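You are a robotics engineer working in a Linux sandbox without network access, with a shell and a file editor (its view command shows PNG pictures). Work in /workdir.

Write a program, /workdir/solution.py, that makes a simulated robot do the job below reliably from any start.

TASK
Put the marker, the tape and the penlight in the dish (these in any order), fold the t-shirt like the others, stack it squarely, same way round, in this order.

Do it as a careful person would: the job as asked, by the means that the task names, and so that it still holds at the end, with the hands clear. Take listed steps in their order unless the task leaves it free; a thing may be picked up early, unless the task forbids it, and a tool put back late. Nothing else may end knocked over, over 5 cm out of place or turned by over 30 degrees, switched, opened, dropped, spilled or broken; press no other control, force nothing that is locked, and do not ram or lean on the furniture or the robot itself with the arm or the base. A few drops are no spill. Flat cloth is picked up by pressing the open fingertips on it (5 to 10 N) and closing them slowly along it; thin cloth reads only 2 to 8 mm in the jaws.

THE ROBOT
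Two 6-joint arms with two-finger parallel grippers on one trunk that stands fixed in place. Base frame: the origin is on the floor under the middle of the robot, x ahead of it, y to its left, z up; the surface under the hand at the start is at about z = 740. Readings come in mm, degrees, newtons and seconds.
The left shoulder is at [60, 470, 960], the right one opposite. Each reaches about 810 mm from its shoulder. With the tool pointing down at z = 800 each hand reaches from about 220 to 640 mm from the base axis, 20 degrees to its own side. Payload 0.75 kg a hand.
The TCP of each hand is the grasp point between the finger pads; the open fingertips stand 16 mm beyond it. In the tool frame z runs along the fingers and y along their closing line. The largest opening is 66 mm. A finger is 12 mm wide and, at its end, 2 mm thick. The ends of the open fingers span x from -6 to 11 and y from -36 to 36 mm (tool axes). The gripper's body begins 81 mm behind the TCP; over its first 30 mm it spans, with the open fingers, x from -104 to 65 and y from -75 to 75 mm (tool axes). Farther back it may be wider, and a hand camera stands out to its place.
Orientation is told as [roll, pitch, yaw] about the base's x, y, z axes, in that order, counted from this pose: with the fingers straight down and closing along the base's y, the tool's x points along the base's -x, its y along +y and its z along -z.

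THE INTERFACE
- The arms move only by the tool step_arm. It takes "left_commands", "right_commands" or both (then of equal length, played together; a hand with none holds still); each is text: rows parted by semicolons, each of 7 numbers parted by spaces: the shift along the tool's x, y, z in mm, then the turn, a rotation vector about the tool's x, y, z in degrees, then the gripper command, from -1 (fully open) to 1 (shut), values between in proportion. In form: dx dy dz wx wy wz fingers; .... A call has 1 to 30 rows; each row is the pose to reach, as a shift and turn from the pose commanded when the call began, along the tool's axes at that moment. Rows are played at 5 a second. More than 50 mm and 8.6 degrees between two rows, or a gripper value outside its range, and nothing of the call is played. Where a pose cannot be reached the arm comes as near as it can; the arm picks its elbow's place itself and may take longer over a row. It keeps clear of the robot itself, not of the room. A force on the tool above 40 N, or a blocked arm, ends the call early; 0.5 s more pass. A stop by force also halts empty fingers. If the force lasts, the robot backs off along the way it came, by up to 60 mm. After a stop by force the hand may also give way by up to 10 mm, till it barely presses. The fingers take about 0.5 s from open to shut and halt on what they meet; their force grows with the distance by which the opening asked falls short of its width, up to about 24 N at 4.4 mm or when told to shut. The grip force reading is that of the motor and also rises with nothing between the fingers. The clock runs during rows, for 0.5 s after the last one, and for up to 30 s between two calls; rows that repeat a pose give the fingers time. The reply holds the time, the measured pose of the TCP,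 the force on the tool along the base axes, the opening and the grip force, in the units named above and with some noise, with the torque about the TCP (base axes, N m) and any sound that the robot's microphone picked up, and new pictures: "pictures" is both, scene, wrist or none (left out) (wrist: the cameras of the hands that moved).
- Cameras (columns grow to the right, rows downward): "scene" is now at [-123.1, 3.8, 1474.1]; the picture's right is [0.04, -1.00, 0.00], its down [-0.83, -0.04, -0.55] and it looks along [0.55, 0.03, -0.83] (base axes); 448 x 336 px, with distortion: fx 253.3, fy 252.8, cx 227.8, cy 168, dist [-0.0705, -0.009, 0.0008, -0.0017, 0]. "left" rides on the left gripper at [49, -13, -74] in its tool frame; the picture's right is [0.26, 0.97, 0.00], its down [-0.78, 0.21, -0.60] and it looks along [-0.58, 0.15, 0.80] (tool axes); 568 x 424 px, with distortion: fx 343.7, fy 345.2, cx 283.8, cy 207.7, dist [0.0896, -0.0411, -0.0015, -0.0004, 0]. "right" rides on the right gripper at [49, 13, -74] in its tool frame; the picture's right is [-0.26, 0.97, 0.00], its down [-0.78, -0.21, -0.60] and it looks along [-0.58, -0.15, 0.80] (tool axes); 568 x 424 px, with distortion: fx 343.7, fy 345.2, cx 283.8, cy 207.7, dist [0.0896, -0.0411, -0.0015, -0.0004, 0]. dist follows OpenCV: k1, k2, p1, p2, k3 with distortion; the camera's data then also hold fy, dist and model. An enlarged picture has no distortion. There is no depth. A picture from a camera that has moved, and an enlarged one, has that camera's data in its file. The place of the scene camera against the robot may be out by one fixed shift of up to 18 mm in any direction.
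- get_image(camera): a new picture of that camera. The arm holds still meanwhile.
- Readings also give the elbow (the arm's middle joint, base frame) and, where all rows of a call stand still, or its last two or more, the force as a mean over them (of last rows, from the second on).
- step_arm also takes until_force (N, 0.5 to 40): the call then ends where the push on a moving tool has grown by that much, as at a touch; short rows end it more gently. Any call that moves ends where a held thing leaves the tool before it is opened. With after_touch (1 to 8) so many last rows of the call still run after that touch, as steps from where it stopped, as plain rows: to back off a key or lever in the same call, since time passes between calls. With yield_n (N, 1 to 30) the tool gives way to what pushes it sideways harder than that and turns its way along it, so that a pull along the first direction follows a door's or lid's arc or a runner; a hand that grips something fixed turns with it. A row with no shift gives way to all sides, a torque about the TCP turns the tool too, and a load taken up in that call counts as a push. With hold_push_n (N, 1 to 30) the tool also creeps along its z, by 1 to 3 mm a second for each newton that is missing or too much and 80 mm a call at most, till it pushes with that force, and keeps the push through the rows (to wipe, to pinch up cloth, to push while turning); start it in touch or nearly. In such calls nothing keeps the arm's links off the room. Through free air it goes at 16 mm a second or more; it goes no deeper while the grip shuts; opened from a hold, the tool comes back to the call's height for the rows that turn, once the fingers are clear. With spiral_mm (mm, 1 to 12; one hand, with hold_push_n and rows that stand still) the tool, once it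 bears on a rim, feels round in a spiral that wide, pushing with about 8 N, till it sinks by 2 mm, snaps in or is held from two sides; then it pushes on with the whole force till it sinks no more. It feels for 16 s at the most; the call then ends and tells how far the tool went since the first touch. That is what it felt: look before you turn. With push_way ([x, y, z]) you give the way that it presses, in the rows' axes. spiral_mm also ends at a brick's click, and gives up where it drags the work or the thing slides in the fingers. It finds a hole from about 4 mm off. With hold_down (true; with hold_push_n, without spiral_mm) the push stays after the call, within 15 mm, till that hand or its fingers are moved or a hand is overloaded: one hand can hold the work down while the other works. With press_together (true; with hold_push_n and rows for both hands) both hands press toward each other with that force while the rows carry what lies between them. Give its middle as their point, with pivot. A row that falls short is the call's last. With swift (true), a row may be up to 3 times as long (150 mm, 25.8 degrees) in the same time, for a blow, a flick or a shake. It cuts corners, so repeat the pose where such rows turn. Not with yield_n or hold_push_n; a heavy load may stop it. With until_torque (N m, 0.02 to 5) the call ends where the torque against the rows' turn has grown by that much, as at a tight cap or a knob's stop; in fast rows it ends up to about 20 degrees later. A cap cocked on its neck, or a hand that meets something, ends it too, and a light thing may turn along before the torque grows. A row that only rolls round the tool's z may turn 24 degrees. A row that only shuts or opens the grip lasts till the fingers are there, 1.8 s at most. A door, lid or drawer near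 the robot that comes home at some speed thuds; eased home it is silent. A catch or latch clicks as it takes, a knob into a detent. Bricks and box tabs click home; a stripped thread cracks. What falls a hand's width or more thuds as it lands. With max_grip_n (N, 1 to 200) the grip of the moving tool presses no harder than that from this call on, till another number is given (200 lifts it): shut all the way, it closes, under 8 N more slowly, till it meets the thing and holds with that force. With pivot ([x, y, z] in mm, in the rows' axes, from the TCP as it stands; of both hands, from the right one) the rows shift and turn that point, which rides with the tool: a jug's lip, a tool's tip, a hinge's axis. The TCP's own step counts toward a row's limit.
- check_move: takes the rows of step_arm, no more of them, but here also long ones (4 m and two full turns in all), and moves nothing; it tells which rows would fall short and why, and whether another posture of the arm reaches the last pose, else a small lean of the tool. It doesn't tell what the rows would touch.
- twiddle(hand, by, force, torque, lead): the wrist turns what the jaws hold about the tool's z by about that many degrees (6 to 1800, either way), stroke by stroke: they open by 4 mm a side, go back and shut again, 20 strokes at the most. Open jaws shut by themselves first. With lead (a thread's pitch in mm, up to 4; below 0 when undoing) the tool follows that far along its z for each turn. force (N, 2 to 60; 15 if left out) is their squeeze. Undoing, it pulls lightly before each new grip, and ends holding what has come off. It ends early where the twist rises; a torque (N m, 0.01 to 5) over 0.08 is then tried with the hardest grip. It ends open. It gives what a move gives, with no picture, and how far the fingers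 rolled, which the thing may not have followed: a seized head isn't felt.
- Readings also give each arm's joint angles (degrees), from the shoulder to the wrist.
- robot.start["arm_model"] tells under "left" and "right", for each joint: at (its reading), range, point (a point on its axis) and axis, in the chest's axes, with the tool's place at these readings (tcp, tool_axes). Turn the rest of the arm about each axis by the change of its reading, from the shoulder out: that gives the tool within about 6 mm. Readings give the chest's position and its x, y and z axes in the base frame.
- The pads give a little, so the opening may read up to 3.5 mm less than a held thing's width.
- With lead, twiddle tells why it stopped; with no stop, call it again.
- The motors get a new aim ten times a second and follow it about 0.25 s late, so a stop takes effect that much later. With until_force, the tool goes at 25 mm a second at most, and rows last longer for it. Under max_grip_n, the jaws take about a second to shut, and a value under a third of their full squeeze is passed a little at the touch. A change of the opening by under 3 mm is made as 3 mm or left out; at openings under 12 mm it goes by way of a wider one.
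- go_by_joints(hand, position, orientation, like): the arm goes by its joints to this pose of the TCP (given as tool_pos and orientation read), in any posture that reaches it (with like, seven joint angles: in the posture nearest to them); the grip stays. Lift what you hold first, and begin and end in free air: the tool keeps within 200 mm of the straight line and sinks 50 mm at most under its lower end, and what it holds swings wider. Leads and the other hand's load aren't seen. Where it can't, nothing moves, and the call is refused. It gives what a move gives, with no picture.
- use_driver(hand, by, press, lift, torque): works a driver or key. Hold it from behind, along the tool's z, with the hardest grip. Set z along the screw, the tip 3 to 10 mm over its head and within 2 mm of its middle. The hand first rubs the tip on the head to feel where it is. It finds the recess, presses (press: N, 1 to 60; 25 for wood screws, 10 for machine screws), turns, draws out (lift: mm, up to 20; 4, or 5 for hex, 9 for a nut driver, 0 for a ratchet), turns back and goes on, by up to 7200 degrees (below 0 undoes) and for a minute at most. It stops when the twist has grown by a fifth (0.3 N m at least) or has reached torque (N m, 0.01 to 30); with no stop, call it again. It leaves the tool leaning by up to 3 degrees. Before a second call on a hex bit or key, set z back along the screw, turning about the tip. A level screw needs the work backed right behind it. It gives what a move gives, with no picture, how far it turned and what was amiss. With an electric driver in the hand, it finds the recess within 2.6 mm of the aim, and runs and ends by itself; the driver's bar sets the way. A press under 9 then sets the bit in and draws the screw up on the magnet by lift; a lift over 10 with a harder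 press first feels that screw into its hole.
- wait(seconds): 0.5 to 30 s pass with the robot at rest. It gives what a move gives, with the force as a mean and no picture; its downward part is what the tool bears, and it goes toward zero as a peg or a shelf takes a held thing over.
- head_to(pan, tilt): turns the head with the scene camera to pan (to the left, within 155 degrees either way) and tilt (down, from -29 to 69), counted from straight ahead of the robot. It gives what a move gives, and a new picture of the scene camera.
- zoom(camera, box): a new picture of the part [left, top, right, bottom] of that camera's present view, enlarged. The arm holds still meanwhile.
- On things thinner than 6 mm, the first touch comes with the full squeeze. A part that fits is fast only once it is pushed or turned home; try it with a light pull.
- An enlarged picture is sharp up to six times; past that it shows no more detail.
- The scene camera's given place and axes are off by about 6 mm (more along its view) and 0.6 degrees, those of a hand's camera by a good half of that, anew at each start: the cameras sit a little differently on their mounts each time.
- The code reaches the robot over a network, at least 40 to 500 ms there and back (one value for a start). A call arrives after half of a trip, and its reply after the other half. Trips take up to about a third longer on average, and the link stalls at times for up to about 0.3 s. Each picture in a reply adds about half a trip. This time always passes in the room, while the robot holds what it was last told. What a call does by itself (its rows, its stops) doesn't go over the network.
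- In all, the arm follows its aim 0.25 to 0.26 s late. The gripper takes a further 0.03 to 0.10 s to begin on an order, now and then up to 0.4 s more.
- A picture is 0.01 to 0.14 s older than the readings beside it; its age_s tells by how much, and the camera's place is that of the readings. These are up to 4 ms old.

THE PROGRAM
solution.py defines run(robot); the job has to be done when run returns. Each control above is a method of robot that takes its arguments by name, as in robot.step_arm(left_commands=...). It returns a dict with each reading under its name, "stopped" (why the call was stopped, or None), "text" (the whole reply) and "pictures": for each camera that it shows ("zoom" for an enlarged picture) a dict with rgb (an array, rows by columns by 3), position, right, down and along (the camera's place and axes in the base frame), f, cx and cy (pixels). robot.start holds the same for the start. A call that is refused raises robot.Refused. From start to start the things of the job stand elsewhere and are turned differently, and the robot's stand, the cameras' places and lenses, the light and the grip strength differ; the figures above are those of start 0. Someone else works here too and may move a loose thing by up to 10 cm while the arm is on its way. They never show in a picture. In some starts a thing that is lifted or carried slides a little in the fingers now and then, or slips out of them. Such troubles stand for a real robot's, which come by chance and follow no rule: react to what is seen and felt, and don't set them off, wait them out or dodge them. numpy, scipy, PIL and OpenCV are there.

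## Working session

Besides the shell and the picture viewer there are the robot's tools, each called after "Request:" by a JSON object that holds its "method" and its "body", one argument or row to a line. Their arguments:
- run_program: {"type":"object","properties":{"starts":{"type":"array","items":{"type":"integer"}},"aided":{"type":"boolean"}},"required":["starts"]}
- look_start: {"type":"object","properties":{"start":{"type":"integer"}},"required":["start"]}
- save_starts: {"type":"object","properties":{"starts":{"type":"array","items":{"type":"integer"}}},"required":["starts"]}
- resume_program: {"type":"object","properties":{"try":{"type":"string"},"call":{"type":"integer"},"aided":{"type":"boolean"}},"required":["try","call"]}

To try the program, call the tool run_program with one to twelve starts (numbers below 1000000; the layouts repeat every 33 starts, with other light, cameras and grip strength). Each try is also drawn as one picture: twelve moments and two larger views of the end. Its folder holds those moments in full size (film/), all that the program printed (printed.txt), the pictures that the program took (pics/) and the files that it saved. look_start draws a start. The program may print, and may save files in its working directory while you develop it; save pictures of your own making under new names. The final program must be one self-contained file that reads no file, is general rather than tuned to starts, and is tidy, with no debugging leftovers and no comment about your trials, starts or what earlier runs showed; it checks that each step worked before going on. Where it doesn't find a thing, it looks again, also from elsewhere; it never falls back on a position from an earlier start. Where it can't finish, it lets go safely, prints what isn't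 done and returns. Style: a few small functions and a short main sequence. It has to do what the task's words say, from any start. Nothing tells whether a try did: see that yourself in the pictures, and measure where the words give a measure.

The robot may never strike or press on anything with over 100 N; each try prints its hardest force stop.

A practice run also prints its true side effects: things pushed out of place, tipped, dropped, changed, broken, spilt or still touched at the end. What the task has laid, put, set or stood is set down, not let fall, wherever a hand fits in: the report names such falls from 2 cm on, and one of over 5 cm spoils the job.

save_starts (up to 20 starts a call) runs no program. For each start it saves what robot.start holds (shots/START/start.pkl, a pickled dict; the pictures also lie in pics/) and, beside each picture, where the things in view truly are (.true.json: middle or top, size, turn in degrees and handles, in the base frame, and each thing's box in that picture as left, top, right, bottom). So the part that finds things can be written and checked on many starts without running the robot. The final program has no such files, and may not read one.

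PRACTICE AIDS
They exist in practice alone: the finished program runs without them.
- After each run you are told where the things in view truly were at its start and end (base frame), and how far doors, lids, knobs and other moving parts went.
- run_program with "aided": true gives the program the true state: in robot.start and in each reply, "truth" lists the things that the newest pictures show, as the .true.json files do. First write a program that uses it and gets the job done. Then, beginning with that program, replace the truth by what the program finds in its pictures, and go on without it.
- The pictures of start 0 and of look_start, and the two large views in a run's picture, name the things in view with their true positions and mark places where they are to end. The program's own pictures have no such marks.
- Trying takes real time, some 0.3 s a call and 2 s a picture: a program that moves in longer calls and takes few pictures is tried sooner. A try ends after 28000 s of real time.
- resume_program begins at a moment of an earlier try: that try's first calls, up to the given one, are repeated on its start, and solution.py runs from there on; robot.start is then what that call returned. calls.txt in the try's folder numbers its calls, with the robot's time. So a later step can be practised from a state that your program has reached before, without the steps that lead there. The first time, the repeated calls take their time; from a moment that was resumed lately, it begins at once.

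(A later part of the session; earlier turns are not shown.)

```bash
cd /workdir/dev; ls; cat build.sh; cat src/dev_head.py; cat src/a_base.py
```

```text
a1.py
a2.py
a3.py
a4.py
a5.py
a6.py
a7.py
a8.py
build.sh
d1.py
e1.py
e2.py
e3.py
e4.py
e5.py
e6.py
ids.py
jaw.py
jaw2.py
jaw3.py
lib0.py
mock.py
mont.py
out
p1.py
p2.py
p3.py
p4.py
p5.py
p6.py
row.py
seq.py
src
src_014
src_015
src_016
src_017
src_018
src_019
st.py
t1.py
tn.py
var.py
viz.py
wv.py
#!/bin/bash
cd /workdir/dev
cat src/dev_head.py ids.py var.py src/a_base.py src/b_items.py src/c_cloth.py src/d_main.py > ../solution.py
python3 -c "import ast;ast.parse(open('../solution.py').read())" && (python3 -m pyflakes ../solution.py 2>/dev/null; echo built)
import pickle, time, builtins
LOG = open('log.txt', 'w'); TRUTH = {}; COUNT = [0]; T0 = time.time(); K = {}
def note(*a): builtins.print('[%4d]' % (time.time() - T0), *a, file=LOG, flush=True)
def keep(name, pic):
    pickle.dump({**pic, 'TRUTH': dict(TRUTH)}, open('%02d_%s.pkl' % (COUNT[0], name), 'wb')); COUNT[0] += 1
def truths(reply):
    TRUTH.update({t['name']: t for t in reply['truth'] if 'centre' in t and t['name'] != 'folded t-shirt'})
    pile = [t for t in reply['truth'] if t['name'] == 'folded t-shirt']
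    if pile: TRUTH['pile'] = [[int(c) for c in t.get('centre', t.get('top', [0]))] + [t.get('yaw')] for t in pile]
def state(name, eyes, wide=False):
    if wide: eyes.look((400, -30, 800), (300, 400))
    keep(name, eyes.last); t = TRUTH.get('work t-shirt', {})
    note(name, {k[:3]: [[int(c) for c in p] for p in t[k]] if k in ('own_corners', 'corners') else t[k] for k in ('own_corners', 'neck', 'top_z', 'corners') if k in t}, TRUTH.get('pile'))
BASE = dict(hw=195, W=44, out=8, land=118, apex=-15, run=30, lean=-35, endz=22, back=430, taut=19, ahead=8, more=4,
            cuff=225, slack=(42, -26), skew=(0, 0), farc=100, fzig={}, fh=28, fh2=0, drag_d=190, lift=35, gap=-20, tw=50, roll=(15, 15),
            turn_d=198, arc=45, zig={}, leans=(20, -25, -35), turn_step=35, pics=1, endw=36, endh=23,
            rounds=2, tol=11, limit=50, order=1, fd=62, fahead=8, nahead=-4,
            ew=48, elift=24, elean=20, edepth=3, push=6, eroll=10, eback=7)
def joints(arms): return [[int(a) for a in arms.reply[h + '_joint angles']] for h in SIDE]
def variant(robot):
    return {**BASE, **VAR.get('all', {}), **VAR.get(IDS.get(tuple(robot.start['left_tool_pos'])), {})}
"""Puts the marker, the tape and the penlight in the dish, folds the t-shirt and stacks it.

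The t-shirt lies face down. Its hem is folded up to the shoulders and its left side is folded in;
it is then drawn up to the pile and its right side is folded by turning it over onto the pile,
which leaves it face up with the collar on the far side. Lengths are in mm, angles in degrees.
"""
import math
import re
from collections import namedtuple

import cv2
import numpy as np
from scipy.optimize import least_squares
from scipy.spatial.transform import Rotation

TABLE = 740.0
SIDE = {'left': 1, 'right': -1}
DOWN = np.diag([-1.0, 1.0, -1.0])      # tool axes with the fingers straight down
TIP = np.array([2.5, 0.0, 16.0])       # middle of the fingertips in the tool frame
TIP_EDGE = np.array([6.0, 0.0, 0.0])   # from there to the corner that the head sees
OPEN, SHUT = 66.0, 0.0
ARM_LENGTH = 585.0                     # from the shoulder to the wrist, nearly stretched
TRUNK_CLEARANCE = 262.0                # nearer than this x the hand has to lean back

# Hue range (OpenCV) and least saturation; length, width and height.
COLOURS = {'dish': (-8, 5, 120), 'penlight': (7, 15, 120), 'marker': (18, 32, 125),
           'tape': (45, 85, 60), 'cloth': (98, 125, 48)}
SIZES = {'dish': (170, 140, 30), 'penlight': (96, 30, 19), 'marker': (127, 19, 20), 'tape': (57, 52, 26)}
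# Places in the dish, along it and across it: where a thing is lowered, and where it is slid to then.
SLOTS = {'penlight': ((-12, 24), (-32, 38)), 'tape': ((38, -14), (54, 6)), 'marker': ((-4, -39), (-4, -42))}

Thing = namedtuple('Thing', 'centre yaw height', defaults=[0])


class Failed(Exception):
    """A step could not be done."""


# ---------------------------------------------------------------- geometry

def heading(angle):
    return np.array([math.cos(math.radians(angle)), math.sin(math.radians(angle))])


def bearing(vector):
    return math.degrees(math.atan2(vector[1], vector[0]))


def nearest_turn(angle, wanted, period=180):
    return (angle - wanted + period / 2) % period - period / 2 + wanted


def at(xy, z):
    return np.array([xy[0], xy[1], z], float)


def leaned(axes, lean, toward):
    """The tool tilted so that its fingers point by `lean` toward the bearing `toward`."""
    return Rotation.from_rotvec(lean * at(heading(toward - 90), 0), degrees=True).as_matrix() @ axes


def tool(yaw, lean=0, toward=0):
    """Tool axes with the fingers closing across the bearing `yaw`."""
    return leaned(Rotation.from_euler('z', yaw, degrees=True).as_matrix() @ DOWN, lean, toward)


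def shoulder(hand):
    return np.array([60.0, 470.0 * SIDE[hand], 960.0])


def outward(hand, point):
    return bearing(point[:2] - shoulder(hand)[:2])


def stretch(hand, tip, axes):
    return np.linalg.norm(tip - 208 * axes[:, 2] - shoulder(hand))


def reaching(hand, tip, axes, toward=None):
    """The axes, tilted outward no more than it takes to reach the point."""
    toward = outward(hand, tip) if toward is None else toward
    for lean in range(80):
        if stretch(hand, tip, leaned(axes, lean, toward)) <= ARM_LENGTH:
            return leaned(axes, lean, toward)
    return leaned(axes, 45, toward)


def level(hand, tip, yaw):
    """Axes that close across `yaw` with both fingertips at one height, wherever that can be."""
    yaw = nearest_turn(yaw, outward(hand, tip))
    back = np.clip((TRUNK_CLEARANCE + 20 - tip[0]) * 0.3, 0, 18)
    return reaching(hand, tip, tool(yaw, back, 180), yaw)


def lowest(axes, opening):
    """How far the lowest corner of the fingertips stands under their middle."""
    return 8.5 * abs(axes[2, 0]) + (opening / 2 + 2) * abs(axes[2, 1])


class Frame:
    """A t-shirt's axes on the table: d runs from the neck to the hem, w to the left."""

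    def __init__(self, neck, yaw):
        self.neck, self.yaw = np.array(neck, float), yaw
        self.up, self.left = heading(yaw), heading(yaw + 90)

    def __call__(self, d, w, z=TABLE):
        return at(self.neck - d * self.up + w * self.left, z)

    def measure(self, points):
        offset = np.asarray(points)[..., :2] - self.neck
        return -offset @ self.up, offset @ self.left


# ---------------------------------------------------------------- arms

class Arms:
    """Moves the fingertips through way points (tip, axes, opening); None keeps a value."""

    def __init__(self, robot):
        self.robot, self.reply = robot, robot.start
        self.aim = {hand: (self.tip(hand), self.axes(hand), OPEN) for hand in SIDE}

    def axes(self, hand):
        return Rotation.from_euler('xyz', self.reply[hand + '_orientation'], degrees=True).as_matrix() @ DOWN

    def tip(self, hand):
        return np.array(self.reply[hand + '_tool_pos']) + self.axes(hand) @ TIP

    def width(self, hand):
        return self.reply[hand + '_width']

    def plan(self, ways, step):
        """Rows that lead through the way points, as many for one hand as for the other."""
        poses = {hand: [self.aim[hand]] for hand in ways}
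        for goals in zip(*ways.values()):
            legs = {}
            for hand, goal in zip(ways, goals):
                begin = poses[hand][-1]
                end = [b if g is None else g for b, g in zip(begin, (*goal, None, None))]
                legs[hand] = begin, end, Rotation.from_matrix(begin[1].T @ end[1]).as_rotvec()
            count = math.ceil(max(max(np.linalg.norm(end[0] - begin[0]) / step, np.linalg.norm(turn) / 0.14, 1)
                                  for begin, end, turn in legs.values()) - 1e-6)
            for hand, (begin, end, turn) in legs.items():
                poses[hand] += [(begin[0] + f * (end[0] - begin[0]),
                                 begin[1] @ Rotation.from_rotvec(f * turn).as_matrix(),
                                 begin[2] + f * (end[2] - begin[2])) for f in np.linspace(0, 1, count + 1)[1:]]
        return {hand: rows[1:] for hand, rows in poses.items()}

    def move(self, ways, step=47, hold=0):
        """Returns whether the way was played to its end; rows that fall short are passed over."""
        ways = {hand: rows + rows[-1:] * hold for hand, rows in self.plan(ways, step).items()}
        for _ in range(8):
            poses = self.plan(ways, step)
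            played = self.play({hand: rows[:30] for hand, rows in poses.items()})
            ways = {hand: rows[played:] for hand, rows in poses.items() if rows[played:]}
            if self.reply['stopped'] or not ways:
                break
        return not self.reply['stopped'] and not ways

    def play(self, poses, **options):
        """Sends one call and returns how many of its rows were played: it ends at a row that falls short."""
        commands = {}
        for hand, rows in poses.items():
            tip0, axes0, _ = self.aim[hand]
            commands[hand + '_commands'] = '; '.join(' '.join('%.3f' % value for value in (
                *(axes0.T @ (tip - axes @ TIP - tip0) + TIP),
                *Rotation.from_matrix(axes0.T @ axes).as_rotvec(degrees=True),
                1 - 2 * opening / OPEN)) for tip, axes, opening in rows)
        self.reply = self.robot.step_arm(**commands, **options)
        short = re.search(r'out of reach\D*(\d+)', self.reply['text'])
        played = int(short[1]) if short else len(rows)
        if self.reply['stopped'] or short: note('STOP', self.reply['t'], self.reply['stopped'], len(rows), [l[:250] for l in self.reply['text'].split('\n') if 'out of reach' in l], {h: (np.round(poses[h][played - 1][0]), np.round(self.tip(h) - poses[h][played - 1][0])) for h in poses})  # dev
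        for hand, rows in poses.items():
            tip, axes, opening = rows[played - 1]
            if self.reply['stopped'] or (short and np.linalg.norm(self.tip(hand) - tip) > 12):
                tip, axes = self.tip(hand), self.axes(hand)
            self.aim[hand] = tip, axes, opening
        return played

    def approach(self, tips, step=14):
        """Goes the rest of the way from where the soft joints have really got to."""
        return self.move({hand: [(self.aim[hand][0] + tip - self.tip(hand),)] for hand, tip in tips.items()}, step, 1)

    def shift(self, hands, *offsets, step=47):
        return self.move({hand: [(self.aim[hand][0] + offset,) for offset in offsets] for hand in hands}, step)

    def feel(self, offsets, force):
        """Moves the hands slowly by their offsets until the push on one has grown by `force`."""
        ways = {hand: [(self.aim[hand][0] + offset,)] for hand, offset in offsets.items()}
        self.play(self.plan(ways, 5), until_force=force)

    def grip(self, hands, opening):
        return self.move({hand: [(None, None, opening)] for hand in hands}, hold=1)

    def rise(self, hands, *offsets):
        """Like shift, but the empty hands tilt outward where they would come near full stretch."""
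        return self.move({hand: [(self.aim[hand][0] + offset, reaching(hand, self.aim[hand][0] + offset, self.aim[hand][1]))
                                 for offset in offsets] for hand in hands})

    def park(self, hands=SIDE):
        """Raises the hands and takes them out of the head's view."""
        for _ in range(3):
            ways = {}
            for hand in hands:
                tip, axes, _ = self.aim[hand]
                above = at(tip + 0.08 * (shoulder(hand) - tip), max(tip[2], 900))
                ways[hand] = [(above, reaching(hand, above, axes)), (at((330, 660 * SIDE[hand]), 1070), tool(0))]
            if self.move(ways):
                return
        raise Failed('the hands could not be taken clear')


# ---------------------------------------------------------------- eyes

def project(picture, points):
    offset = np.asarray(points, float) - picture['position']
    depth = offset @ picture['along']
    return np.stack([picture['cx'] + picture['f'] * (offset @ picture['right']) / depth,
                     picture['cy'] + picture['f'] * (offset @ picture['down']) / depth], -1)


def on_plane(picture, pixels, z):
    slopes = (np.reshape(pixels, (-1, 2)) - [picture['cx'], picture['cy']]) / picture['f']
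    rays = slopes @ np.array([picture['right'], picture['down']]) + picture['along']
    return (picture['position'] + rays * (z - picture['position'][2]) / rays[:, 2:])[:, :2].astype(np.float32)


def sampled(picture, points):
    """The picture's colours at a grid of points."""
    return cv2.remap(cv2.GaussianBlur(picture['rgb'], (0, 0), 1), project(picture, points).astype(np.float32), None, cv2.INTER_LINEAR)


def grid(xs, ys, z):
    x, y = np.meshgrid(xs, ys, indexing='ij')
    return np.dstack([x, y, np.full(x.shape, z)])


def corrected(picture, error):
    """The picture with its camera shifted by error[:3] and turned by error[3:]."""
    turn = Rotation.from_rotvec(error[3:], degrees=True)
    return {**picture, 'position': picture['position'] + error[:3],
            **{axis: turn.apply(picture[axis]) for axis in ('right', 'down', 'along')}}


def patches(mask):
    """Outlines of a mask's patches, the largest first."""
    mask = cv2.morphologyEx(mask.astype(np.uint8), cv2.MORPH_OPEN, np.ones((3, 3), np.uint8))
    outlines = cv2.findContours(mask, cv2.RETR_EXTERNAL, cv2.CHAIN_APPROX_NONE)[0]
    return sorted((o for o in outlines if cv2.contourArea(o) > 30), key=cv2.contourArea, reverse=True)


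def coloured(picture, name):
    hsv = cv2.cvtColor(cv2.GaussianBlur(picture['rgb'], (0, 0), 0.8), cv2.COLOR_RGB2HSV).astype(int)
    low, high, saturation = COLOURS[name]
    return patches(((hsv[..., 0] - low) % 180 <= high - low) & (hsv[..., 1] >= saturation) & (hsv[..., 2] > 40))


def footprint(picture, outline, base, height):
    """What a block stands on: the overlap of its outline as cast on its bottom and on its top."""
    area, overlap = cv2.intersectConvexConvex(*(
        cv2.convexHull(on_plane(picture, outline, base + part * height)) for part in (0.12, 0.88)))
    if area < 150:
        return None
    centre, sides, yaw = cv2.minAreaRect(overlap)
    return Thing(np.array(centre), yaw if sides[0] >= sides[1] else yaw + 90, height), np.array(sorted(sides)[::-1])


def spot_thing(picture, name, base=TABLE, tolerance=1.0):
    """The patch or patches of the thing's colour that have its size, lying flat or else on its edge, if any."""
    length, width, height = SIZES[name]
    outlines = coloured(picture, name)
    outlines += [np.concatenate(outlines[:count]) for count in (2, 3) if count <= len(outlines)]
    for sides, tall in (((length, width), height), ((length, height), width)):
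        slack = 9 + 0.12 * np.array(sides)
        prints = filter(None, (footprint(picture, outline, base, tall) for outline in outlines))
        misfit, thing = min(((max(abs(size - sides) / slack), thing) for thing, size in prints),
                            key=lambda pair: pair[0], default=(2, None))
        if misfit < tolerance:
            return thing
        if name == 'dish':
            break
    return None


def spot_fingertip(picture, tip, axes):
    """The pixel where the dark, shut fingers end."""
    rgb = cv2.GaussianBlur(picture['rgb'], (0, 0), 1).astype(int)
    expected = project(picture, tip)
    along = expected - project(picture, tip - 30 * axes[:, 2])
    along /= np.linalg.norm(along)
    scale = picture['f'] / np.linalg.norm(tip - picture['position'])
    offset = (np.dstack(np.indices(rgb.shape[:2])[::-1]) - expected) / scale
    window = np.linalg.norm(offset, axis=2) < 45
    dark = (rgb.max(2) < 0.55 * np.percentile(rgb.max(2), 60)) & (np.ptp(rgb, axis=2) < 18)
    outlines = patches(dark & window)
    if not outlines:
        return None
    pixels = outlines[0][:, 0]
    return pixels[pixels @ along > (pixels @ along).max() - 2].mean(0)


class Eyes:
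    """Enlarged pictures of the head camera, with its place corrected against the fingertips."""

    def __init__(self, robot):
        self.robot, self.error = robot, np.zeros(6)
        self.view = robot.head_to(pan=-8, tilt=50)['pictures']['scene']

    def look(self, centre, radius):
        """A picture of what lies within `radius` (one number, or along x and y) of a point."""
        corners = [np.array(centre) + at(np.array([a, b]) * radius, 0) for a in (-1, 1) for b in (-1, 1)]
        pixels = project(self.view, corners)
        size = self.view['rgb'].shape[1::-1]
        box = [*np.clip(pixels.min(0), 0, size), *np.clip(pixels.max(0), 0, size)]
        picture = self.robot.zoom(camera='scene', box=[int(edge) for edge in box])
        if 'truth' in picture: truths(picture)  # dev
        self.last = corrected(picture['pictures']['zoom'], self.error); return self.last  # dev
        return corrected(picture['pictures']['zoom'], self.error)

    def from_hand(self, hand):
        height, width, _ = self.robot.start['pictures'][hand]['rgb'].shape
        return self.robot.zoom(camera=hand, box=[0, 0, width, height])['pictures']['zoom']

    def calibrate(self, arms):
        sightings = []

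        def misses(error):
            return np.array([(project(corrected(picture, error), tip) - pixel) * 900 / picture['f']
                             for picture, tip, pixel in sightings])

        for places in (((520, 330, 805), (390, -580, 830)), ((510, 140, 815), (540, -290, 810)),
                       ((340, 80, 815), (330, -200, 815)), ((340, 300, 810), (440, -220, 815))):
            arms.move({hand: [(np.add(place, (0, 0, 40)), tool(0), SHUT), (np.array(place, float),)]
                       for hand, place in zip(SIDE, places)}, hold=1)
            for hand in SIDE:
                tip = arms.tip(hand) + arms.axes(hand) @ TIP_EDGE
                picture = self.look(tip, 70)
                pixel = spot_fingertip(picture, tip, arms.axes(hand))
                if pixel is not None:
                    sightings.append((picture, tip, pixel))
        if len(sightings) < 4:
            raise Failed('the head camera does not see the fingertips')
        self.error = least_squares(lambda e: np.r_[misses(e).ravel() / 2, e[:3] / 12, e[3:] / 0.5],
                                   np.zeros(6), loss='soft_l1').x
        note('calib', np.round(self.error, 1), np.round(misses(self.error)).tolist())  # dev
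        if np.median(np.linalg.norm(misses(self.error), axis=1)) > 8:
            raise Failed('the head camera and the arms disagree')

    def search(self, name, near=None):
        """Looks for a thing where it was last, then part by part over the table."""
        parts = [(x, y, TABLE) for y in (380, -330, 20, -620) for x in (370, 680)]
        for centre in ([at(near, TABLE)] if near is not None else []) + parts:
            thing = spot_thing(self.look(centre, (230, 260)), name)
            if thing:
                return thing
        return None
```

```bash
cd /workdir/dev; cat src/b_items.py
```

```text
# ---------------------------------------------------------------- the dish and the small things

def find(arms, eyes, name, near=None):
    """Finds a thing; if it doesn't show, looks again with the hands out of the way, then elsewhere."""
    thing = spot_thing(eyes.look(at(near, TABLE), 170), name) if near is not None else None
    if not thing:
        arms.park()
        thing = eyes.search(name, near)
    if not thing:
        arms.move({hand: [(at((420, 620 * side), 1180),)] for hand, side in SIDE.items()})
        thing = eyes.search(name, near)
    if not thing:
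        raise Failed('the %s is nowhere to be seen' % name)
    return thing


def dish_axes(dish):
    """The bearing of the dish's length, and unit vectors along it and to its left."""
    yaw = nearest_turn(dish.yaw, 0)
    return yaw, heading(yaw), heading(yaw + 90)


def slide_dish(arms, eyes, dish, goal_y):
    """Slides the dish sideways with the open fingertips against its left wall."""
    for _ in range(3):
        yaw, _, across = dish_axes(dish)
        way = goal_y - dish.centre[1]
        if abs(way) < 18:
            return dish
        contact, slack = (56, -25) if way > 0 else (80, 25)
        start = dish.centre + (contact + slack) * across
        end = dish.centre + contact * across + (0, way)
        axes = level('left', at(start, TABLE), yaw + 90)
        arms.move({'left': [(at(start, 850), axes, OPEN)]})
        seen = spot_thing(eyes.look(at(dish.centre, TABLE), 170), 'dish')
        if seen and np.linalg.norm(seen.centre - dish.centre) > 15:
            dish = seen
            continue
        arms.move({'left': [(at(start, 790),)]})
        arms.approach({'left': at(start, TABLE + 14)})
        if arms.tip('left')[2] < TABLE + 24:
            arms.shift(['left'], at(end - start, 0), at(end - start + slack / 2 * across, 0), step=20)
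        arms.shift(['left'], (0, 0, 130))
        dish = find(arms, eyes, 'dish', dish.centre + (0, way))
        note('dish', np.round(dish.centre), round(dish.yaw), goal_y, TRUTH.get('dish', {}).get('centre'))  # dev
    if abs(goal_y - dish.centre[1]) > 30:
        raise Failed('the dish could not be slid')
    return dish


def holds(arms, hand):
    return arms.width(hand) > 11


def jaw_middle(picture, tip, axes):
    """Where a hand's camera, which sits a little off its given place, sees the middle of the open jaws."""
    across = np.arange(-45, 45.1, 0.5)
    rgb = sampled(picture, tip + grid(np.arange(-8, 16, 0.5), across, 0) @ axes.T)
    value = rgb.max(2)
    fingers = patches((value < 0.6 * np.median(value)) & (value < 1.5 * rgb[..., 0] + 3))[:2]
    if len(fingers) < 2:
        return tip
    first, second = sorted((across[finger[:, 0, 0]] for finger in fingers), key=np.mean)
    return tip + np.clip((first.max() + second.min()) / 2, -6, 6) * axes[:, 1]


def off_centre(arms, eyes, hand, name, thing, base):
    """How far the hand's own camera sees the thing to one side of where it was thought to be."""
    picture = eyes.from_hand(hand)
    keep('hand_' + name, picture)  # dev
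    error = jaw_middle(picture, arms.tip(hand), arms.axes(hand)) - arms.tip(hand)
    note(' jaws', np.round(error, 1))  # dev
    axes = Frame(thing.centre + error[:2], thing.yaw)
    for outline in coloured(picture, name)[:1]:
        d, w = axes.measure(on_plane(picture, outline, base + 0.8 * thing.height))
        w = w[abs(d) < 24]
        if len(w) and abs(np.ptp(w) - (sum(SIZES[name][1:]) - thing.height)) < 9:
            return np.clip((w.min() + w.max()) / 2, -14, 14) * axes.left
    return np.zeros(2)


def cloth_moved(before, after, centre):
    """Whether the creases around a point have changed from one picture to the other."""
    span = np.arange(-130, 130, 2.0)
    views = [sampled(picture, at(centre, 0) + grid(span, span, TABLE + 5)).astype(np.float32) + 1 for picture in (before, after)]
    cloth = np.all([(rgb[..., 0] < 0.78 * rgb[..., 2]) & (rgb[..., 2] > 50) for rgb in views], 0)
    cloth = cv2.erode(cloth.astype(np.uint8), np.ones((15, 15), np.uint8)) > 0
    creases = [(cv2.GaussianBlur(shade, (0, 0), 1.5) - cv2.GaussianBlur(shade, (0, 0), 4))[cloth]
               for shade in (np.log(rgb[..., 2]) for rgb in views)]
    note(' likeness', cloth.sum(), cloth.sum() > 1000 and round(np.corrcoef(creases)[0, 1], 2))  # dev
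    return cloth.sum() > 1000 and np.corrcoef(creases)[0, 1] < 0.7


def pick(arms, eyes, hand, name, thing, base):
    """Takes a thing from above, after a last look at it. Returns whether the hand holds it, and nothing else."""
    opening = min(SIZES[name][1] + 19, OPEN)
    period = 90 if name == 'tape' else 180
    thing = thing._replace(yaw=nearest_turn(thing.yaw, 100, period))
    for _ in range(3):
        axes = level(hand, at(thing.centre, base), thing.yaw)
        arms.move({hand: [(at(thing.centre, base + 125), axes, opening), (at(thing.centre, base + 105),)]})
        before = eyes.look(at(thing.centre, base), 150)
        seen = spot_thing(before, name, base)
        note('pick', hand, name, np.round(thing.centre), round(thing.yaw), seen and (np.round(seen.centre), round(seen.yaw), seen.height), {k: TRUTH.get(name, {}).get(k) for k in ('centre', 'yaw')}); keep('pick_' + name, eyes.last)  # dev
        if not seen:
            return False
        turned = nearest_turn(seen.yaw - thing.yaw, 0, period)
        moved = np.linalg.norm(seen.centre - thing.centre)
        thing = Thing(seen.centre, thing.yaw + turned, seen.height)
        if moved < 15 and abs(turned) < 8:
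            break
    hover = at(thing.centre, base + thing.height + 9 + lowest(axes, opening))
    arms.move({hand: [(hover + (0, 0, 6),)]})
    arms.approach({hand: hover})
    aside = off_centre(arms, eyes, hand, name, thing, base)
    if np.linalg.norm(aside) > 3:
        arms.approach({hand: hover + at(aside, 0)})
    goal = at(thing.centre + aside, base + 2 + lowest(axes, opening))
    arms.approach({hand: goal})
    note(' down', np.round(aside, 1), np.round(arms.tip(hand) - goal, 1))  # dev
    if arms.tip(hand)[2] > goal[2] + 8:
        arms.shift([hand], (0, 0, 100))
        return False
    arms.grip([hand], SHUT)
    lifted = holds(arms, hand) and arms.shift([hand], (0, 0, 50), step=30) and holds(arms, hand)
    if lifted and base > TABLE and cloth_moved(before, eyes.look(at(thing.centre, base), 150), thing.centre):
        arms.approach({hand: goal})
        lifted = False
    keep('lifted_' + name, eyes.last); note(' lifted', lifted, arms.width(hand))  # dev
    if not lifted:
        arms.grip([hand], opening)
        arms.shift([hand], (0, 0, 90))
    return lifted


def set_down(arms, hand, entry, place, yaw, base):
    """Carries the held thing low over the table, lowers it at `entry` and leaves it at `place`."""
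    axes, width = level(hand, at(place, base), yaw), arms.width(hand)
    if arms.move({hand: [(at(entry, TABLE + 56), axes), (at(entry, base + 42),)]}, step=35) and holds(arms, hand):
        floor = base + lowest(axes, width)
        arms.approach({hand: at(entry, base + 36)})
        arms.approach({hand: at(entry, floor + 8)})
        arms.approach({hand: at(place, floor + 2)})
        note(' set', np.round(place), round(yaw), np.round(arms.tip(hand) - at(place, floor + 2), 1), arms.width(hand))  # dev
    arms.grip([hand], min(width + 13, OPEN))
    arms.shift([hand], (0, 0, 35), step=18)
    arms.shift([hand], (0, 0, 85))


def in_dish(picture, name, dish):
    """Whether a good part of the thing shows within the dish's walls, and none of it outside."""
    _, along, across = dish_axes(dish)
    length, width, height = SIZES[name]
    for outline in coloured(picture, name):
        for top in (0.8 * height, 0.8 * width):
            points = on_plane(picture, outline, TABLE + 4 + top)
            inside = abs((points - dish.centre) @ np.c_[along, across]) < np.array(SIZES['dish'][:2]) / 2 + 4
            if cv2.contourArea(cv2.convexHull(points)) > 0.3 * length * width and inside.all():
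                return True
    return False


def put_in_dish(arms, eyes, name, thing, dish, relay):
    """Only the left hand reaches the dish: the right one passes things by way of the relay spot."""
    base = TABLE
    for _ in range(7):
        hand = 'left' if thing.centre[1] > -115 else 'right'
        near = thing.centre
        if pick(arms, eyes, hand, name, thing, base):
            base = TABLE + 5
            if hand == 'left':
                dish = spot_thing(eyes.look(at(dish.centre, TABLE), 190), 'dish', tolerance=0.4) or dish
                yaw, along, across = dish_axes(dish)
                set_down(arms, hand, *(dish.centre + a * along + b * across for a, b in SLOTS[name]), yaw, TABLE + 4)
            else:
                set_down(arms, hand, relay.centre, relay.centre, relay.yaw, base)
            near = arms.tip(hand)[:2]
        if hand == 'right':
            arms.move({hand: [(at((380, -420), 960), tool(0))]})
        dish = find(arms, eyes, 'dish', dish.centre)
        if in_dish(eyes.look(at(dish.centre, TABLE), 130), name, dish):
            keep('in_' + name, eyes.last)  # dev
            return dish
        thing = find(arms, eyes, name, near)
    raise Failed('the %s could not be put in the dish' % name)


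def relay_spot(picture):
    """The smoothest place that both hands reach, and the bearing of the cloth's folds there."""
    points = grid(np.arange(200, 560, 2.0), np.arange(-180, 180, 2.0), TABLE + 5)
    x, y = points[..., 0], points[..., 1]
    grey = cv2.cvtColor(sampled(picture, points), cv2.COLOR_RGB2GRAY)
    dx, dy = np.gradient(cv2.GaussianBlur(np.log(grey + 5.0), (0, 0), 1.5))
    roughness = cv2.GaussianBlur(np.hypot(dx, dy), (0, 0), 9)
    shared = (x > 285) & (np.hypot(x - 60, abs(y) + 470) < ARM_LENGTH + 10)
    best = np.unravel_index(np.argmin(np.where(shared, roughness, np.inf)), x.shape)
    around = np.hypot(x - x[best] - 30, y - y[best]) < 70
    across = bearing((np.sum((dx * dx - dy * dy)[around]), np.sum(2 * (dx * dy)[around]))) / 2
    return Thing(np.array([x[best] - 5, y[best]]), across + 90)
```

```bash
cd /workdir/dev; cat src/c_cloth.py
```

```text
# ---------------------------------------------------------------- the t-shirt

SHIRT_LENGTH = 700.0
Pile = namedtuple('Pile', 'frame length width top')


def cloth_outline(eyes, centre, radius, z=TABLE + 5):
    """The outline of the largest piece of cloth around a point."""
    picture = eyes.look(at(centre, TABLE), radius)
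    outlines = coloured(picture, 'cloth')
    if not outlines:
        raise Failed('the t-shirt is nowhere to be seen')
    return on_plane(picture, outlines[0], z)


def survey_pile(arms, eyes):
    """Feels for the pile's top and measures its edges. Its frame starts at the top shirt's neck."""
    outline = cloth_outline(eyes, (440, -600), (270, 200), TABLE + 30)
    middle = (outline.min(0) + outline.max(0)) / 2
    picture = eyes.last
    arms.move({'right': [(at(middle, 900), tool(0), SHUT), (at(middle, 830),)]})
    arms.feel({'right': (0, 0, -85)}, 9)
    top = arms.tip('right')[2]
    note('pile top', top)  # dev
    arms.park(['right'])
    upper, lower = (on_plane(picture, coloured(picture, 'cloth')[0], z) for z in (top - 6, (top + TABLE) / 2 + 2))
    flank = upper[(abs(upper[:, 0] - middle[0]) < 110) & (upper[:, 1] < middle[1])]
    yaw = math.degrees(math.atan(np.polyfit(flank[:, 0], flank[:, 1], 1)[0]))
    axes = Frame((0, 0), yaw)
    far, right = axes.measure(lower)[0].min(), np.median(axes.measure(flank)[1])
    near, left = axes.measure(lower)[0].max(), np.percentile(axes.measure(lower)[1], 90)
    return Pile(Frame(axes(far, (left + right) / 2)[:2], yaw), near - far, left - right, top)


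def neck_of(outline, frame):
    """The middle between the two peaks of the neckline, which lie about the frame's middle line."""
    d, w = frame.measure(outline)
    first = np.argmin(np.where(abs(w) < 150, d, np.inf))
    second = np.argmin(np.where(abs(abs(w - w[first]) - 140) < 28, d, np.inf))
    return outline[[first, second]].mean(0)


def spread_shirt(eyes, centre):
    """The outline and the frame of the t-shirt while both sleeves are out."""
    outline = cloth_outline(eyes, centre, (340, 400))
    cuffs = outline[[np.argmax(outline[:, 1]), np.argmin(outline[:, 1])]]
    rough = Frame(cuffs.mean(0), bearing(cuffs[0] - cuffs[1]) - 90)
    return outline, Frame(neck_of(outline, rough), rough.yaw)


def hem_middle(outline, frame):
    """(d, w) of the hem's middle; the trunk may hide one corner, so d is that of the lower one."""
    d, w = frame.measure(outline)
    corners = [np.argmax(d + w), np.argmax(d - w)]
    return d[corners].max(), w[corners].mean()


def farthest(values, across, line):
    """The largest of an outline's values where it crosses a line."""
    crossing = values[abs(across - line) < 12]
    if not len(crossing):
        raise Failed('an edge of the t-shirt is not where it should be')
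    return crossing.max()


def hem_at(outline, frame, w):
    return farthest(*frame.measure(outline), w)


def side_at(outline, frame, d, side):
    along, w = frame.measure(outline)
    return side * farthest(side * w, along, d)


def press(arms, grips, surface):
    """Sets the open fingertips on the cloth; grips maps hands to (place, axes, opening)."""
    arms.move({hand: [(at(place, surface + 100), axes, opening), (at(place, surface + 40),)]
               for hand, (place, axes, opening) in grips.items()})
    arms.approach({hand: at(place, surface + 28) for hand, (place, _, _) in grips.items()})
    goals = {hand: at(place, surface - 2.5 + lowest(axes, opening)) for hand, (place, axes, opening) in grips.items()}
    arms.approach(goals)
    for _ in range(2):
        light = [hand for hand in grips if arms.tip(hand)[2] - goals[hand][2] < 3]
        note(' press', {h: (np.round(arms.tip(h) - goals[h], 1).tolist(), arms.reply[h + '_force'][2]) for h in grips})  # dev
        if not light:
            break
        for hand in light:
            goals[hand][2] -= 3
        arms.shift(light, (0, 0, -3), (0, 0, -3))


def holds_cloth(arms, hands):
    return all(arms.width(hand) > 0.7 for hand in hands)


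def pinch(arms, grips, surface=TABLE, slide=(0, 0)):
    """Pinches the cloth up, sliding meanwhile. Returns whether every hand holds it; if not, all let go."""
    press(arms, grips, surface)
    if np.any(slide):
        arms.move({hand: [(arms.aim[hand][0] + at(slide, 0), None, 12), (None, None, SHUT)] for hand in grips}, 9, 1)
    else:
        arms.grip(grips, SHUT)
    if holds_cloth(arms, grips):
        arms.shift(grips, (0, 0, 16), (0, 0, 16))
    note(' pinch', {h: arms.width(h) for h in grips}, 't', arms.reply['t'])  # dev
    if holds_cloth(arms, grips):
        return True
    let_go(arms, grips, np.zeros(2))
    return False


def let_go(arms, hands, away, opening=36):
    arms.grip(hands, opening)
    arms.rise(hands, at(12 * away, 25), at(10 * away, 80))


def persist(what, attempt, *arguments):
    if not any(attempt(*arguments) for _ in range(4)):
        raise Failed(what + ' failed four times')


def free_hem(arms, places, yaw, brink, allowance=0):
    """Pushes the hem away where it is too near the trunk or the table's brink for a grip. Returns whether it was."""
    goal = max(TRUNK_CLEARANCE + 37, brink + 62)
    near = {hand: place for hand, place in places.items() if place[0] < goal - 17 - allowance}
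    if near:
        press(arms, {hand: ((max(x, brink), y), tool(yaw, 18, 180), 40) for hand, (x, y, _) in near.items()}, TABLE)
        arms.move({hand: [(arms.aim[hand][0] + (goal - place[0], 0, 0),)] for hand, place in near.items()}, 15, 1)
        arms.shift(near, (0, 0, 70))
    return bool(near)


def take_hem(arms, eyes, shirt, brink):
    """Takes the hem by its edge with both hands, one finger of each beside it and one on it."""
    arms.move({hand: [(at((400, 360 * side), 960), tool(-90 * side))] for hand, side in SIDE.items()})
    outline = cloth_outline(eyes, (480, -30), (300, 400))
    state('freed', eyes)  # dev
    _, middle = hem_middle(outline, shirt)
    lines = {hand: middle + side * K['hw'] for hand, side in SIDE.items()}
    places = {hand: shirt(hem_at(outline, shirt, w) - K['W'] / 2 + K['out'], w) for hand, w in lines.items()}
    note(' hem', round(middle), {h: np.round(g) for h, g in places.items()}, joints(arms))  # dev
    if free_hem(arms, places, shirt.yaw, brink, allowance=34):
        return False
    return pinch(arms, {hand: (places[hand], tool(-90 * side), K['W']) for hand, side in SIDE.items()})


def carry_hem(arms, table, spread, stations, step=40):
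    """Leads both hands through stations (d, height, lean toward the neck) of the table's frame."""
    ways = {hand: [] for hand in SIDE}
    for d, height, lean in stations:
        for hand, side in SIDE.items():
            tip = table(d, side * spread, TABLE + height)
            ways[hand].append((tip, reaching(hand, tip, tool(table.yaw - 90 * side, lean, table.yaw))))
    if not (arms.move(ways, step) and holds_cloth(arms, SIDE)):
        raise Failed('the hem slipped from the fingers')


def fold_hem(arms, eyes, table, length):
    """Lifts the hem, draws the shirt smooth until its neck is at the table frame's origin, and lays the hem over."""
    outline, shirt = spread_shirt(eyes, (520, -30))
    state('init', eyes)  # dev
    hem, middle = hem_middle(outline, shirt)
    note(' shirt', np.round(shirt.neck), round(shirt.yaw, 1), round(hem), round(middle))  # dev
    brink = table(length + K['ahead'] + K['more'], 0)[0]
    free_hem(arms, {hand: shirt(hem - 20, middle + side * K['hw']) for hand, side in SIDE.items()}, shirt.yaw, brink)
    persist('taking the hem', take_hem, arms, eyes, shirt, brink)
    spread = np.linalg.norm(arms.tip('left') - arms.tip('right')) / 2 + K.get('spread', -2)
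    begin = np.mean([table.measure(arms.tip(hand))[0] for hand in SIDE])
    back, height = K['back'], 330
    carry_hem(arms, table, spread, [(begin, 100, 0), (begin + 30, 220, 5), (back, height, 10)])
    spread += K['taut']
    carry_hem(arms, table, spread, [(back, height, 10)])
    for _ in range(4):
        neck = neck_of(cloth_outline(eyes, table(-10, 0), (130, 170)), table)
        short = -table.measure(neck)[0]
        note(' neck', np.round(neck), round(short), back, TRUTH.get('work t-shirt', {}).get('neck'))  # dev
        if short < 7:
            break
        back += short + 4
        carry_hem(arms, table, spread, [(back, height, 10)], 15)
    state('up', eyes, True)  # dev
    land = K['land'] - short
    rise = length - K['land']
    carry_hem(arms, table, spread, [(length + 15, rise + K['apex'], 0), (land + K['run'] + 110, 140, -20), (land + K['run'], 38, K['lean'])])
    carry_hem(arms, table, spread, [(land, 32, K['lean'])], 20)
    arms.approach({hand: table(land, side * spread, TABLE + K['endz']) for hand, side in SIDE.items()})
    state('rawover', eyes, True)  # dev
    let_go(arms, SIDE, table.up)
    arms.park()


def take_cuff(arms, eyes, hand, shirt, d):
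    """Pinches a sleeve near its end."""
    outline = cloth_outline(eyes, shirt(d, SIDE[hand] * 200), (200, 210))
    place = shirt(d, side_at(outline, shirt, d, SIDE[hand]) - SIDE[hand] * 24)
    return pinch(arms, {hand: (place, level(hand, place, shirt.yaw), 36)})


def arch(begin, end, height, swerve, count=10):
    """Points of a bow from begin to end; swerve maps parts of the way to offsets along x."""
    angles = np.linspace(0, math.pi, count + 1)[1:]
    parts = (1 - np.cos(angles)) / 2
    aside = np.interp(parts, [0, *swerve, 1], [0, *swerve.values(), 0])
    return [at(begin + part * (end - begin) + (x, 0, 0), begin[2] + (end[2] - begin[2]) * a / math.pi + height * math.sin(a))
            for a, part, x in zip(angles, parts, aside)]


def fold_side(arms, eyes, hand, shirt, width, height):
    """Folds a side in, so that its fold comes to lie half the width from the shirt's middle."""
    side = SIDE[hand]
    persist('taking the %s sleeve' % hand, take_cuff, arms, eyes, hand, shirt, K['cuff'])
    d, w = shirt.measure(arms.tip(hand))
    way = arch(shirt(d, w, TABLE + 12), shirt(d + K['skew'][side > 0], side * (width + K['slack'][side > 0]) - w, TABLE + height), K['farc'], K['fzig'])
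    if not arms.move({hand: [(tip, reaching(hand, tip, tool(shirt.yaw))) for tip in way]}, 35):
        raise Failed('the %s sleeve slipped from the fingers' % hand)
    let_go(arms, [hand], -side * shirt.left)
    arms.park([hand])


def left_fold(outline, shirt, pile):
    """How far the shirt's left fold is from the pile."""
    fold = np.array([shirt(d, side_at(outline, shirt, d, 1)) for d in range(80, 340, 20)])
    d, w = pile.frame.measure(fold)
    note(' fold', round(w.mean() - pile.width / 2), 'turned', round(-math.degrees(math.atan(np.polyfit(d, w, 1)[0])), 1), 'neck', np.round(shirt.neck), TRUTH.get('work t-shirt', {}).get('neck'))  # dev
    return w.mean() - pile.width / 2


def take_fold(arms, eyes, shirt, d, side):
    """Takes a side of the folded shirt by its edge, one finger beside it and one on it."""
    outline = cloth_outline(eyes, shirt(170, 40 * side), (240, 200))
    place = shirt(d, side_at(outline, shirt, d, side) - side * (K['tw'] / 2 - 10))
    return pinch(arms, {'right': (place, reaching('right', place, tool(shirt.yaw, 20 * (side > 0), shirt.yaw - 90)), K['tw'])},
                 slide=-side * K['roll'][side > 0] * shirt.left)


def draw_to_pile(arms, eyes, shirt, pile):
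    """Draws the folded shirt by its right edge until that lies on the pile's edge. Returns its new frame."""
    outline = cloth_outline(eyes, shirt(170, 0), (250, 260))
    shirt = Frame(neck_of(outline, shirt), shirt.yaw)
    goal = pile.width + K['gap']
    way = ((goal - left_fold(outline, shirt, pile)) * pile.frame.left
           + (pile.frame.measure(shirt.neck)[0] + K['ahead']) * pile.frame.up)
    state('flap', eyes)  # dev
    persist('taking the right fold', take_fold, arms, eyes, shirt, K['drag_d'], -1)
    length, start = np.linalg.norm(way), arms.tip('right')[:2]
    along = way / length
    note(' way', np.round(way))  # dev
    stations = [(20, 0), (length - 140, 0), (length - 70, K['lift']), (length - 30, K['lift'])]
    arms.move({'right': [(at(start + gone * along, pile.top + height),) for gone, height in stations]}, 25)
    shirt = Frame(shirt.neck + way, pile.frame.yaw)
    for _ in range(4):
        short = left_fold(cloth_outline(eyes, shirt(170, 60), (250, 260)), shirt, pile) - goal
        if short < 5 or not holds_cloth(arms, ['right']):
            break
        arms.shift(['right'], at(short * along, 0), step=15)
    arms.move({'right': [(at(arms.aim['right'][0], pile.top + 22),)]})
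    let_go(arms, ['right'], -shirt.left)
    if short > 25:
        raise Failed('the t-shirt could not be drawn up to the pile')
    return shirt


def turn_onto_pile(arms, eyes, shirt, pile):
    """Turns the folded shirt over its right edge onto the pile, like a page."""
    persist('taking the left fold', take_fold, arms, eyes, shirt, K['turn_d'], 1)
    begin = arms.tip('right')
    end = pile.frame(K['turn_d'] - K['ahead'], K['endw'] - pile.width / 2, pile.top + K['endh'])
    way = arch(at(begin, TABLE + 20), end, K['arc'], K['zig'])
    poses = [(tip, tool(shirt.yaw, lean, shirt.yaw - 90)) for tip, lean in zip(way, np.interp(range(1, 11), (0, 4, 10), K['leans']))]
    for k, part in enumerate((poses[:3], poses[3:5], poses[5:7], poses[7:]) if K['pics'] else (poses,)):
        if k: eyes.look(pile.frame(180, 130, 800), (220, 300)); keep('rawturn%d' % k, eyes.last)  # dev
        if not arms.move({'right': part}, K['turn_step']):
            raise Failed('the left fold slipped from the fingers')
    arms.approach({'right': end})
    let_go(arms, ['right'], -shirt.left, 50)


def pile_from_above(arms, eyes, pile):
    """Pictures of the pile's right and left side by the right hand's camera, always from the same places."""
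    pictures = {}
    arms.move({'right': [(at(arms.aim['right'][0], 920),), (pile.frame(160, -15, 1080), tool(pile.frame.yaw - 75), SHUT)]})
    for side, w in ((-1, -15), (1, 186)):
        arms.move({'right': [(pile.frame(190, w, 1080),)]}, hold=2)
        pictures[side] = eyes.from_hand('right')
        keep('wpile%d' % (side > 0), pictures[side])  # dev
    return pictures


def tint(picture):
    """Red against blue: over 1 on the table, under 0.78 on cloth, and lower on the pile than on the t-shirt."""
    rgb = cv2.GaussianBlur(picture['rgb'].astype(np.float32), (0, 0), 1.5) + 1
    return rgb[..., 0] / rgb[..., 2]


def largest_patch(picture, mask, z):
    outlines = patches(cv2.morphologyEx(mask.astype(np.uint8), cv2.MORPH_OPEN, np.ones((7, 7), np.uint8)))
    if not outlines:
        raise Failed("the hand's camera does not see the t-shirt on the pile")
    return on_plane(picture, outlines[0], z)


def corners_of(outline, frame, side):
    """The near and the far corner on one side."""
    d, w = frame.measure(outline)
    return np.array([outline[reach > reach.max() - 5].mean(0) for reach in (side * w + d, side * w - d)])


def outlines_on_pile(bare, covered, pile, side):
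    """One side of the pile and of the shirt on it, both shifted so that the pile's lies where it was surveyed."""
    before, after = tint(bare), tint(covered)
    under = largest_patch(bare, before < 0.78, pile.top - 8)
    over = largest_patch(covered, (after < 0.78) & (after > np.median(before[before < 0.78]) + 0.03), pile.top + 17)
    surveyed = [pile.frame(d, side * pile.width / 2)[:2] for d in (pile.length + 4, 30)]
    shift = (surveyed - corners_of(under, pile.frame, side)).mean(0)
    return under + shift, over + shift


def inset(under, over, frame, d, side):
    """How far the shirt's edge lies inside the pile's."""
    return side * (side_at(under, frame, d, side) - side_at(over, frame, d, side))


def pinch_on_pile(arms, pile, place):
    """Takes the shirt's right edge with a light push, the outer finger on the pile."""
    axes = tool(pile.frame.yaw, K['elean'], pile.frame.yaw + 90)
    low = pile.top + lowest(axes, K['ew'])
    arms.move({'right': [(at(place, low + 110), axes, K['ew']), (at(place, low + 42),)]})
    arms.approach({'right': at(place, low + 28)})
    arms.approach({'right': at(place, low + K['edepth'])})
    tip, f = arms.aim['right'][0], arms.reply['right_force']
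    z = arms.tip('right')[2] - low  # dev
    slide = at(K['eroll'] * pile.frame.left, 0)
    rows = [(tip + part * slide, axes, (1 - part) * K['ew']) for part in [0] * 5 * bool(K['push']) + [0.2, 0.4, 0.6, 0.8, 1, 1]]
    arms.play({'right': rows}, **({'hold_push_n': K['push']} if K['push'] else {}))
    note(' ppinch', round(z), f, round(arms.tip('right')[2] - low), arms.reply['right_force'], arms.width('right'))  # dev
    return holds_cloth(arms, ['right'])


def pull_edge(arms, pile, edge, way):
    """Takes the shirt's right edge at a point and carries it along the way."""
    place = edge[:2] + (K['ew'] / 2 - 8) * pile.frame.left
    if pinch_on_pile(arms, pile, place):
        goal = place + way
        arms.shift(['right'], (0, 0, K['elift']), at(goal - arms.tip('right')[:2], K['elift']), step=12)
        note(' held', arms.width('right'))  # dev
        arms.approach({'right': at(goal, pile.top + 14)})
    let_go(arms, ['right'], -pile.frame.left, K['ew'])


def square_corners(arms, eyes, pile, bare):
    """Pulls the corners that trailed in the turn out to the pile's."""
    frame = pile.frame
    for turn in range(K['rounds'] + 1):
        covered = pile_from_above(arms, eyes, pile)
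        arms.move({'right': [(at((330, -780), 1040), tool(0))]}); eyes.look(pile.frame(180, 0, 790), (230, 200)); state('end%d' % turn, eyes)  # dev
        sides = {side: outlines_on_pile(bare[side], covered[side], pile, side) for side in (-1, 1)}
        for side, (under, over) in sides.items(): ends = [frame.measure(outline)[0][side * frame.measure(outline)[1] > 55] for outline in (under, over)]; note(' side', side, 'insets', [round(inset(under, over, frame, d, side)) for d in (55, 120, 190, 260, pile.length - 25)], 'far', round(ends[1].min() - ends[0].min()), 'near', round(ends[0].max() - ends[1].max()))  # dev
        shirt = sides[-1][1]
        d, w = frame.measure(shirt)
        pulls = []
        for d, ahead in ((min(d[w < -55].max() - 35, pile.length - 20), K['nahead']), (K['fd'], K['fahead']))[::K['order']]:
            right, left = (inset(*sides[side], frame, d, side) for side in (-1, 1))
            way = right - np.clip((right + left) / 2, -8, K['eback'])
            if way > K['tol'] and max(right, -left) > 17:
                pulls.append((frame(d, side_at(shirt, frame, d, -1)), ahead * frame.up - min(way, K['limit']) * frame.left))
                note(' pull', round(d), round(right), round(left), round(way))  # dev
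        if not pulls or turn == K['rounds']:
            return
        for pull in pulls:
            pull_edge(arms, pile, *pull)
```

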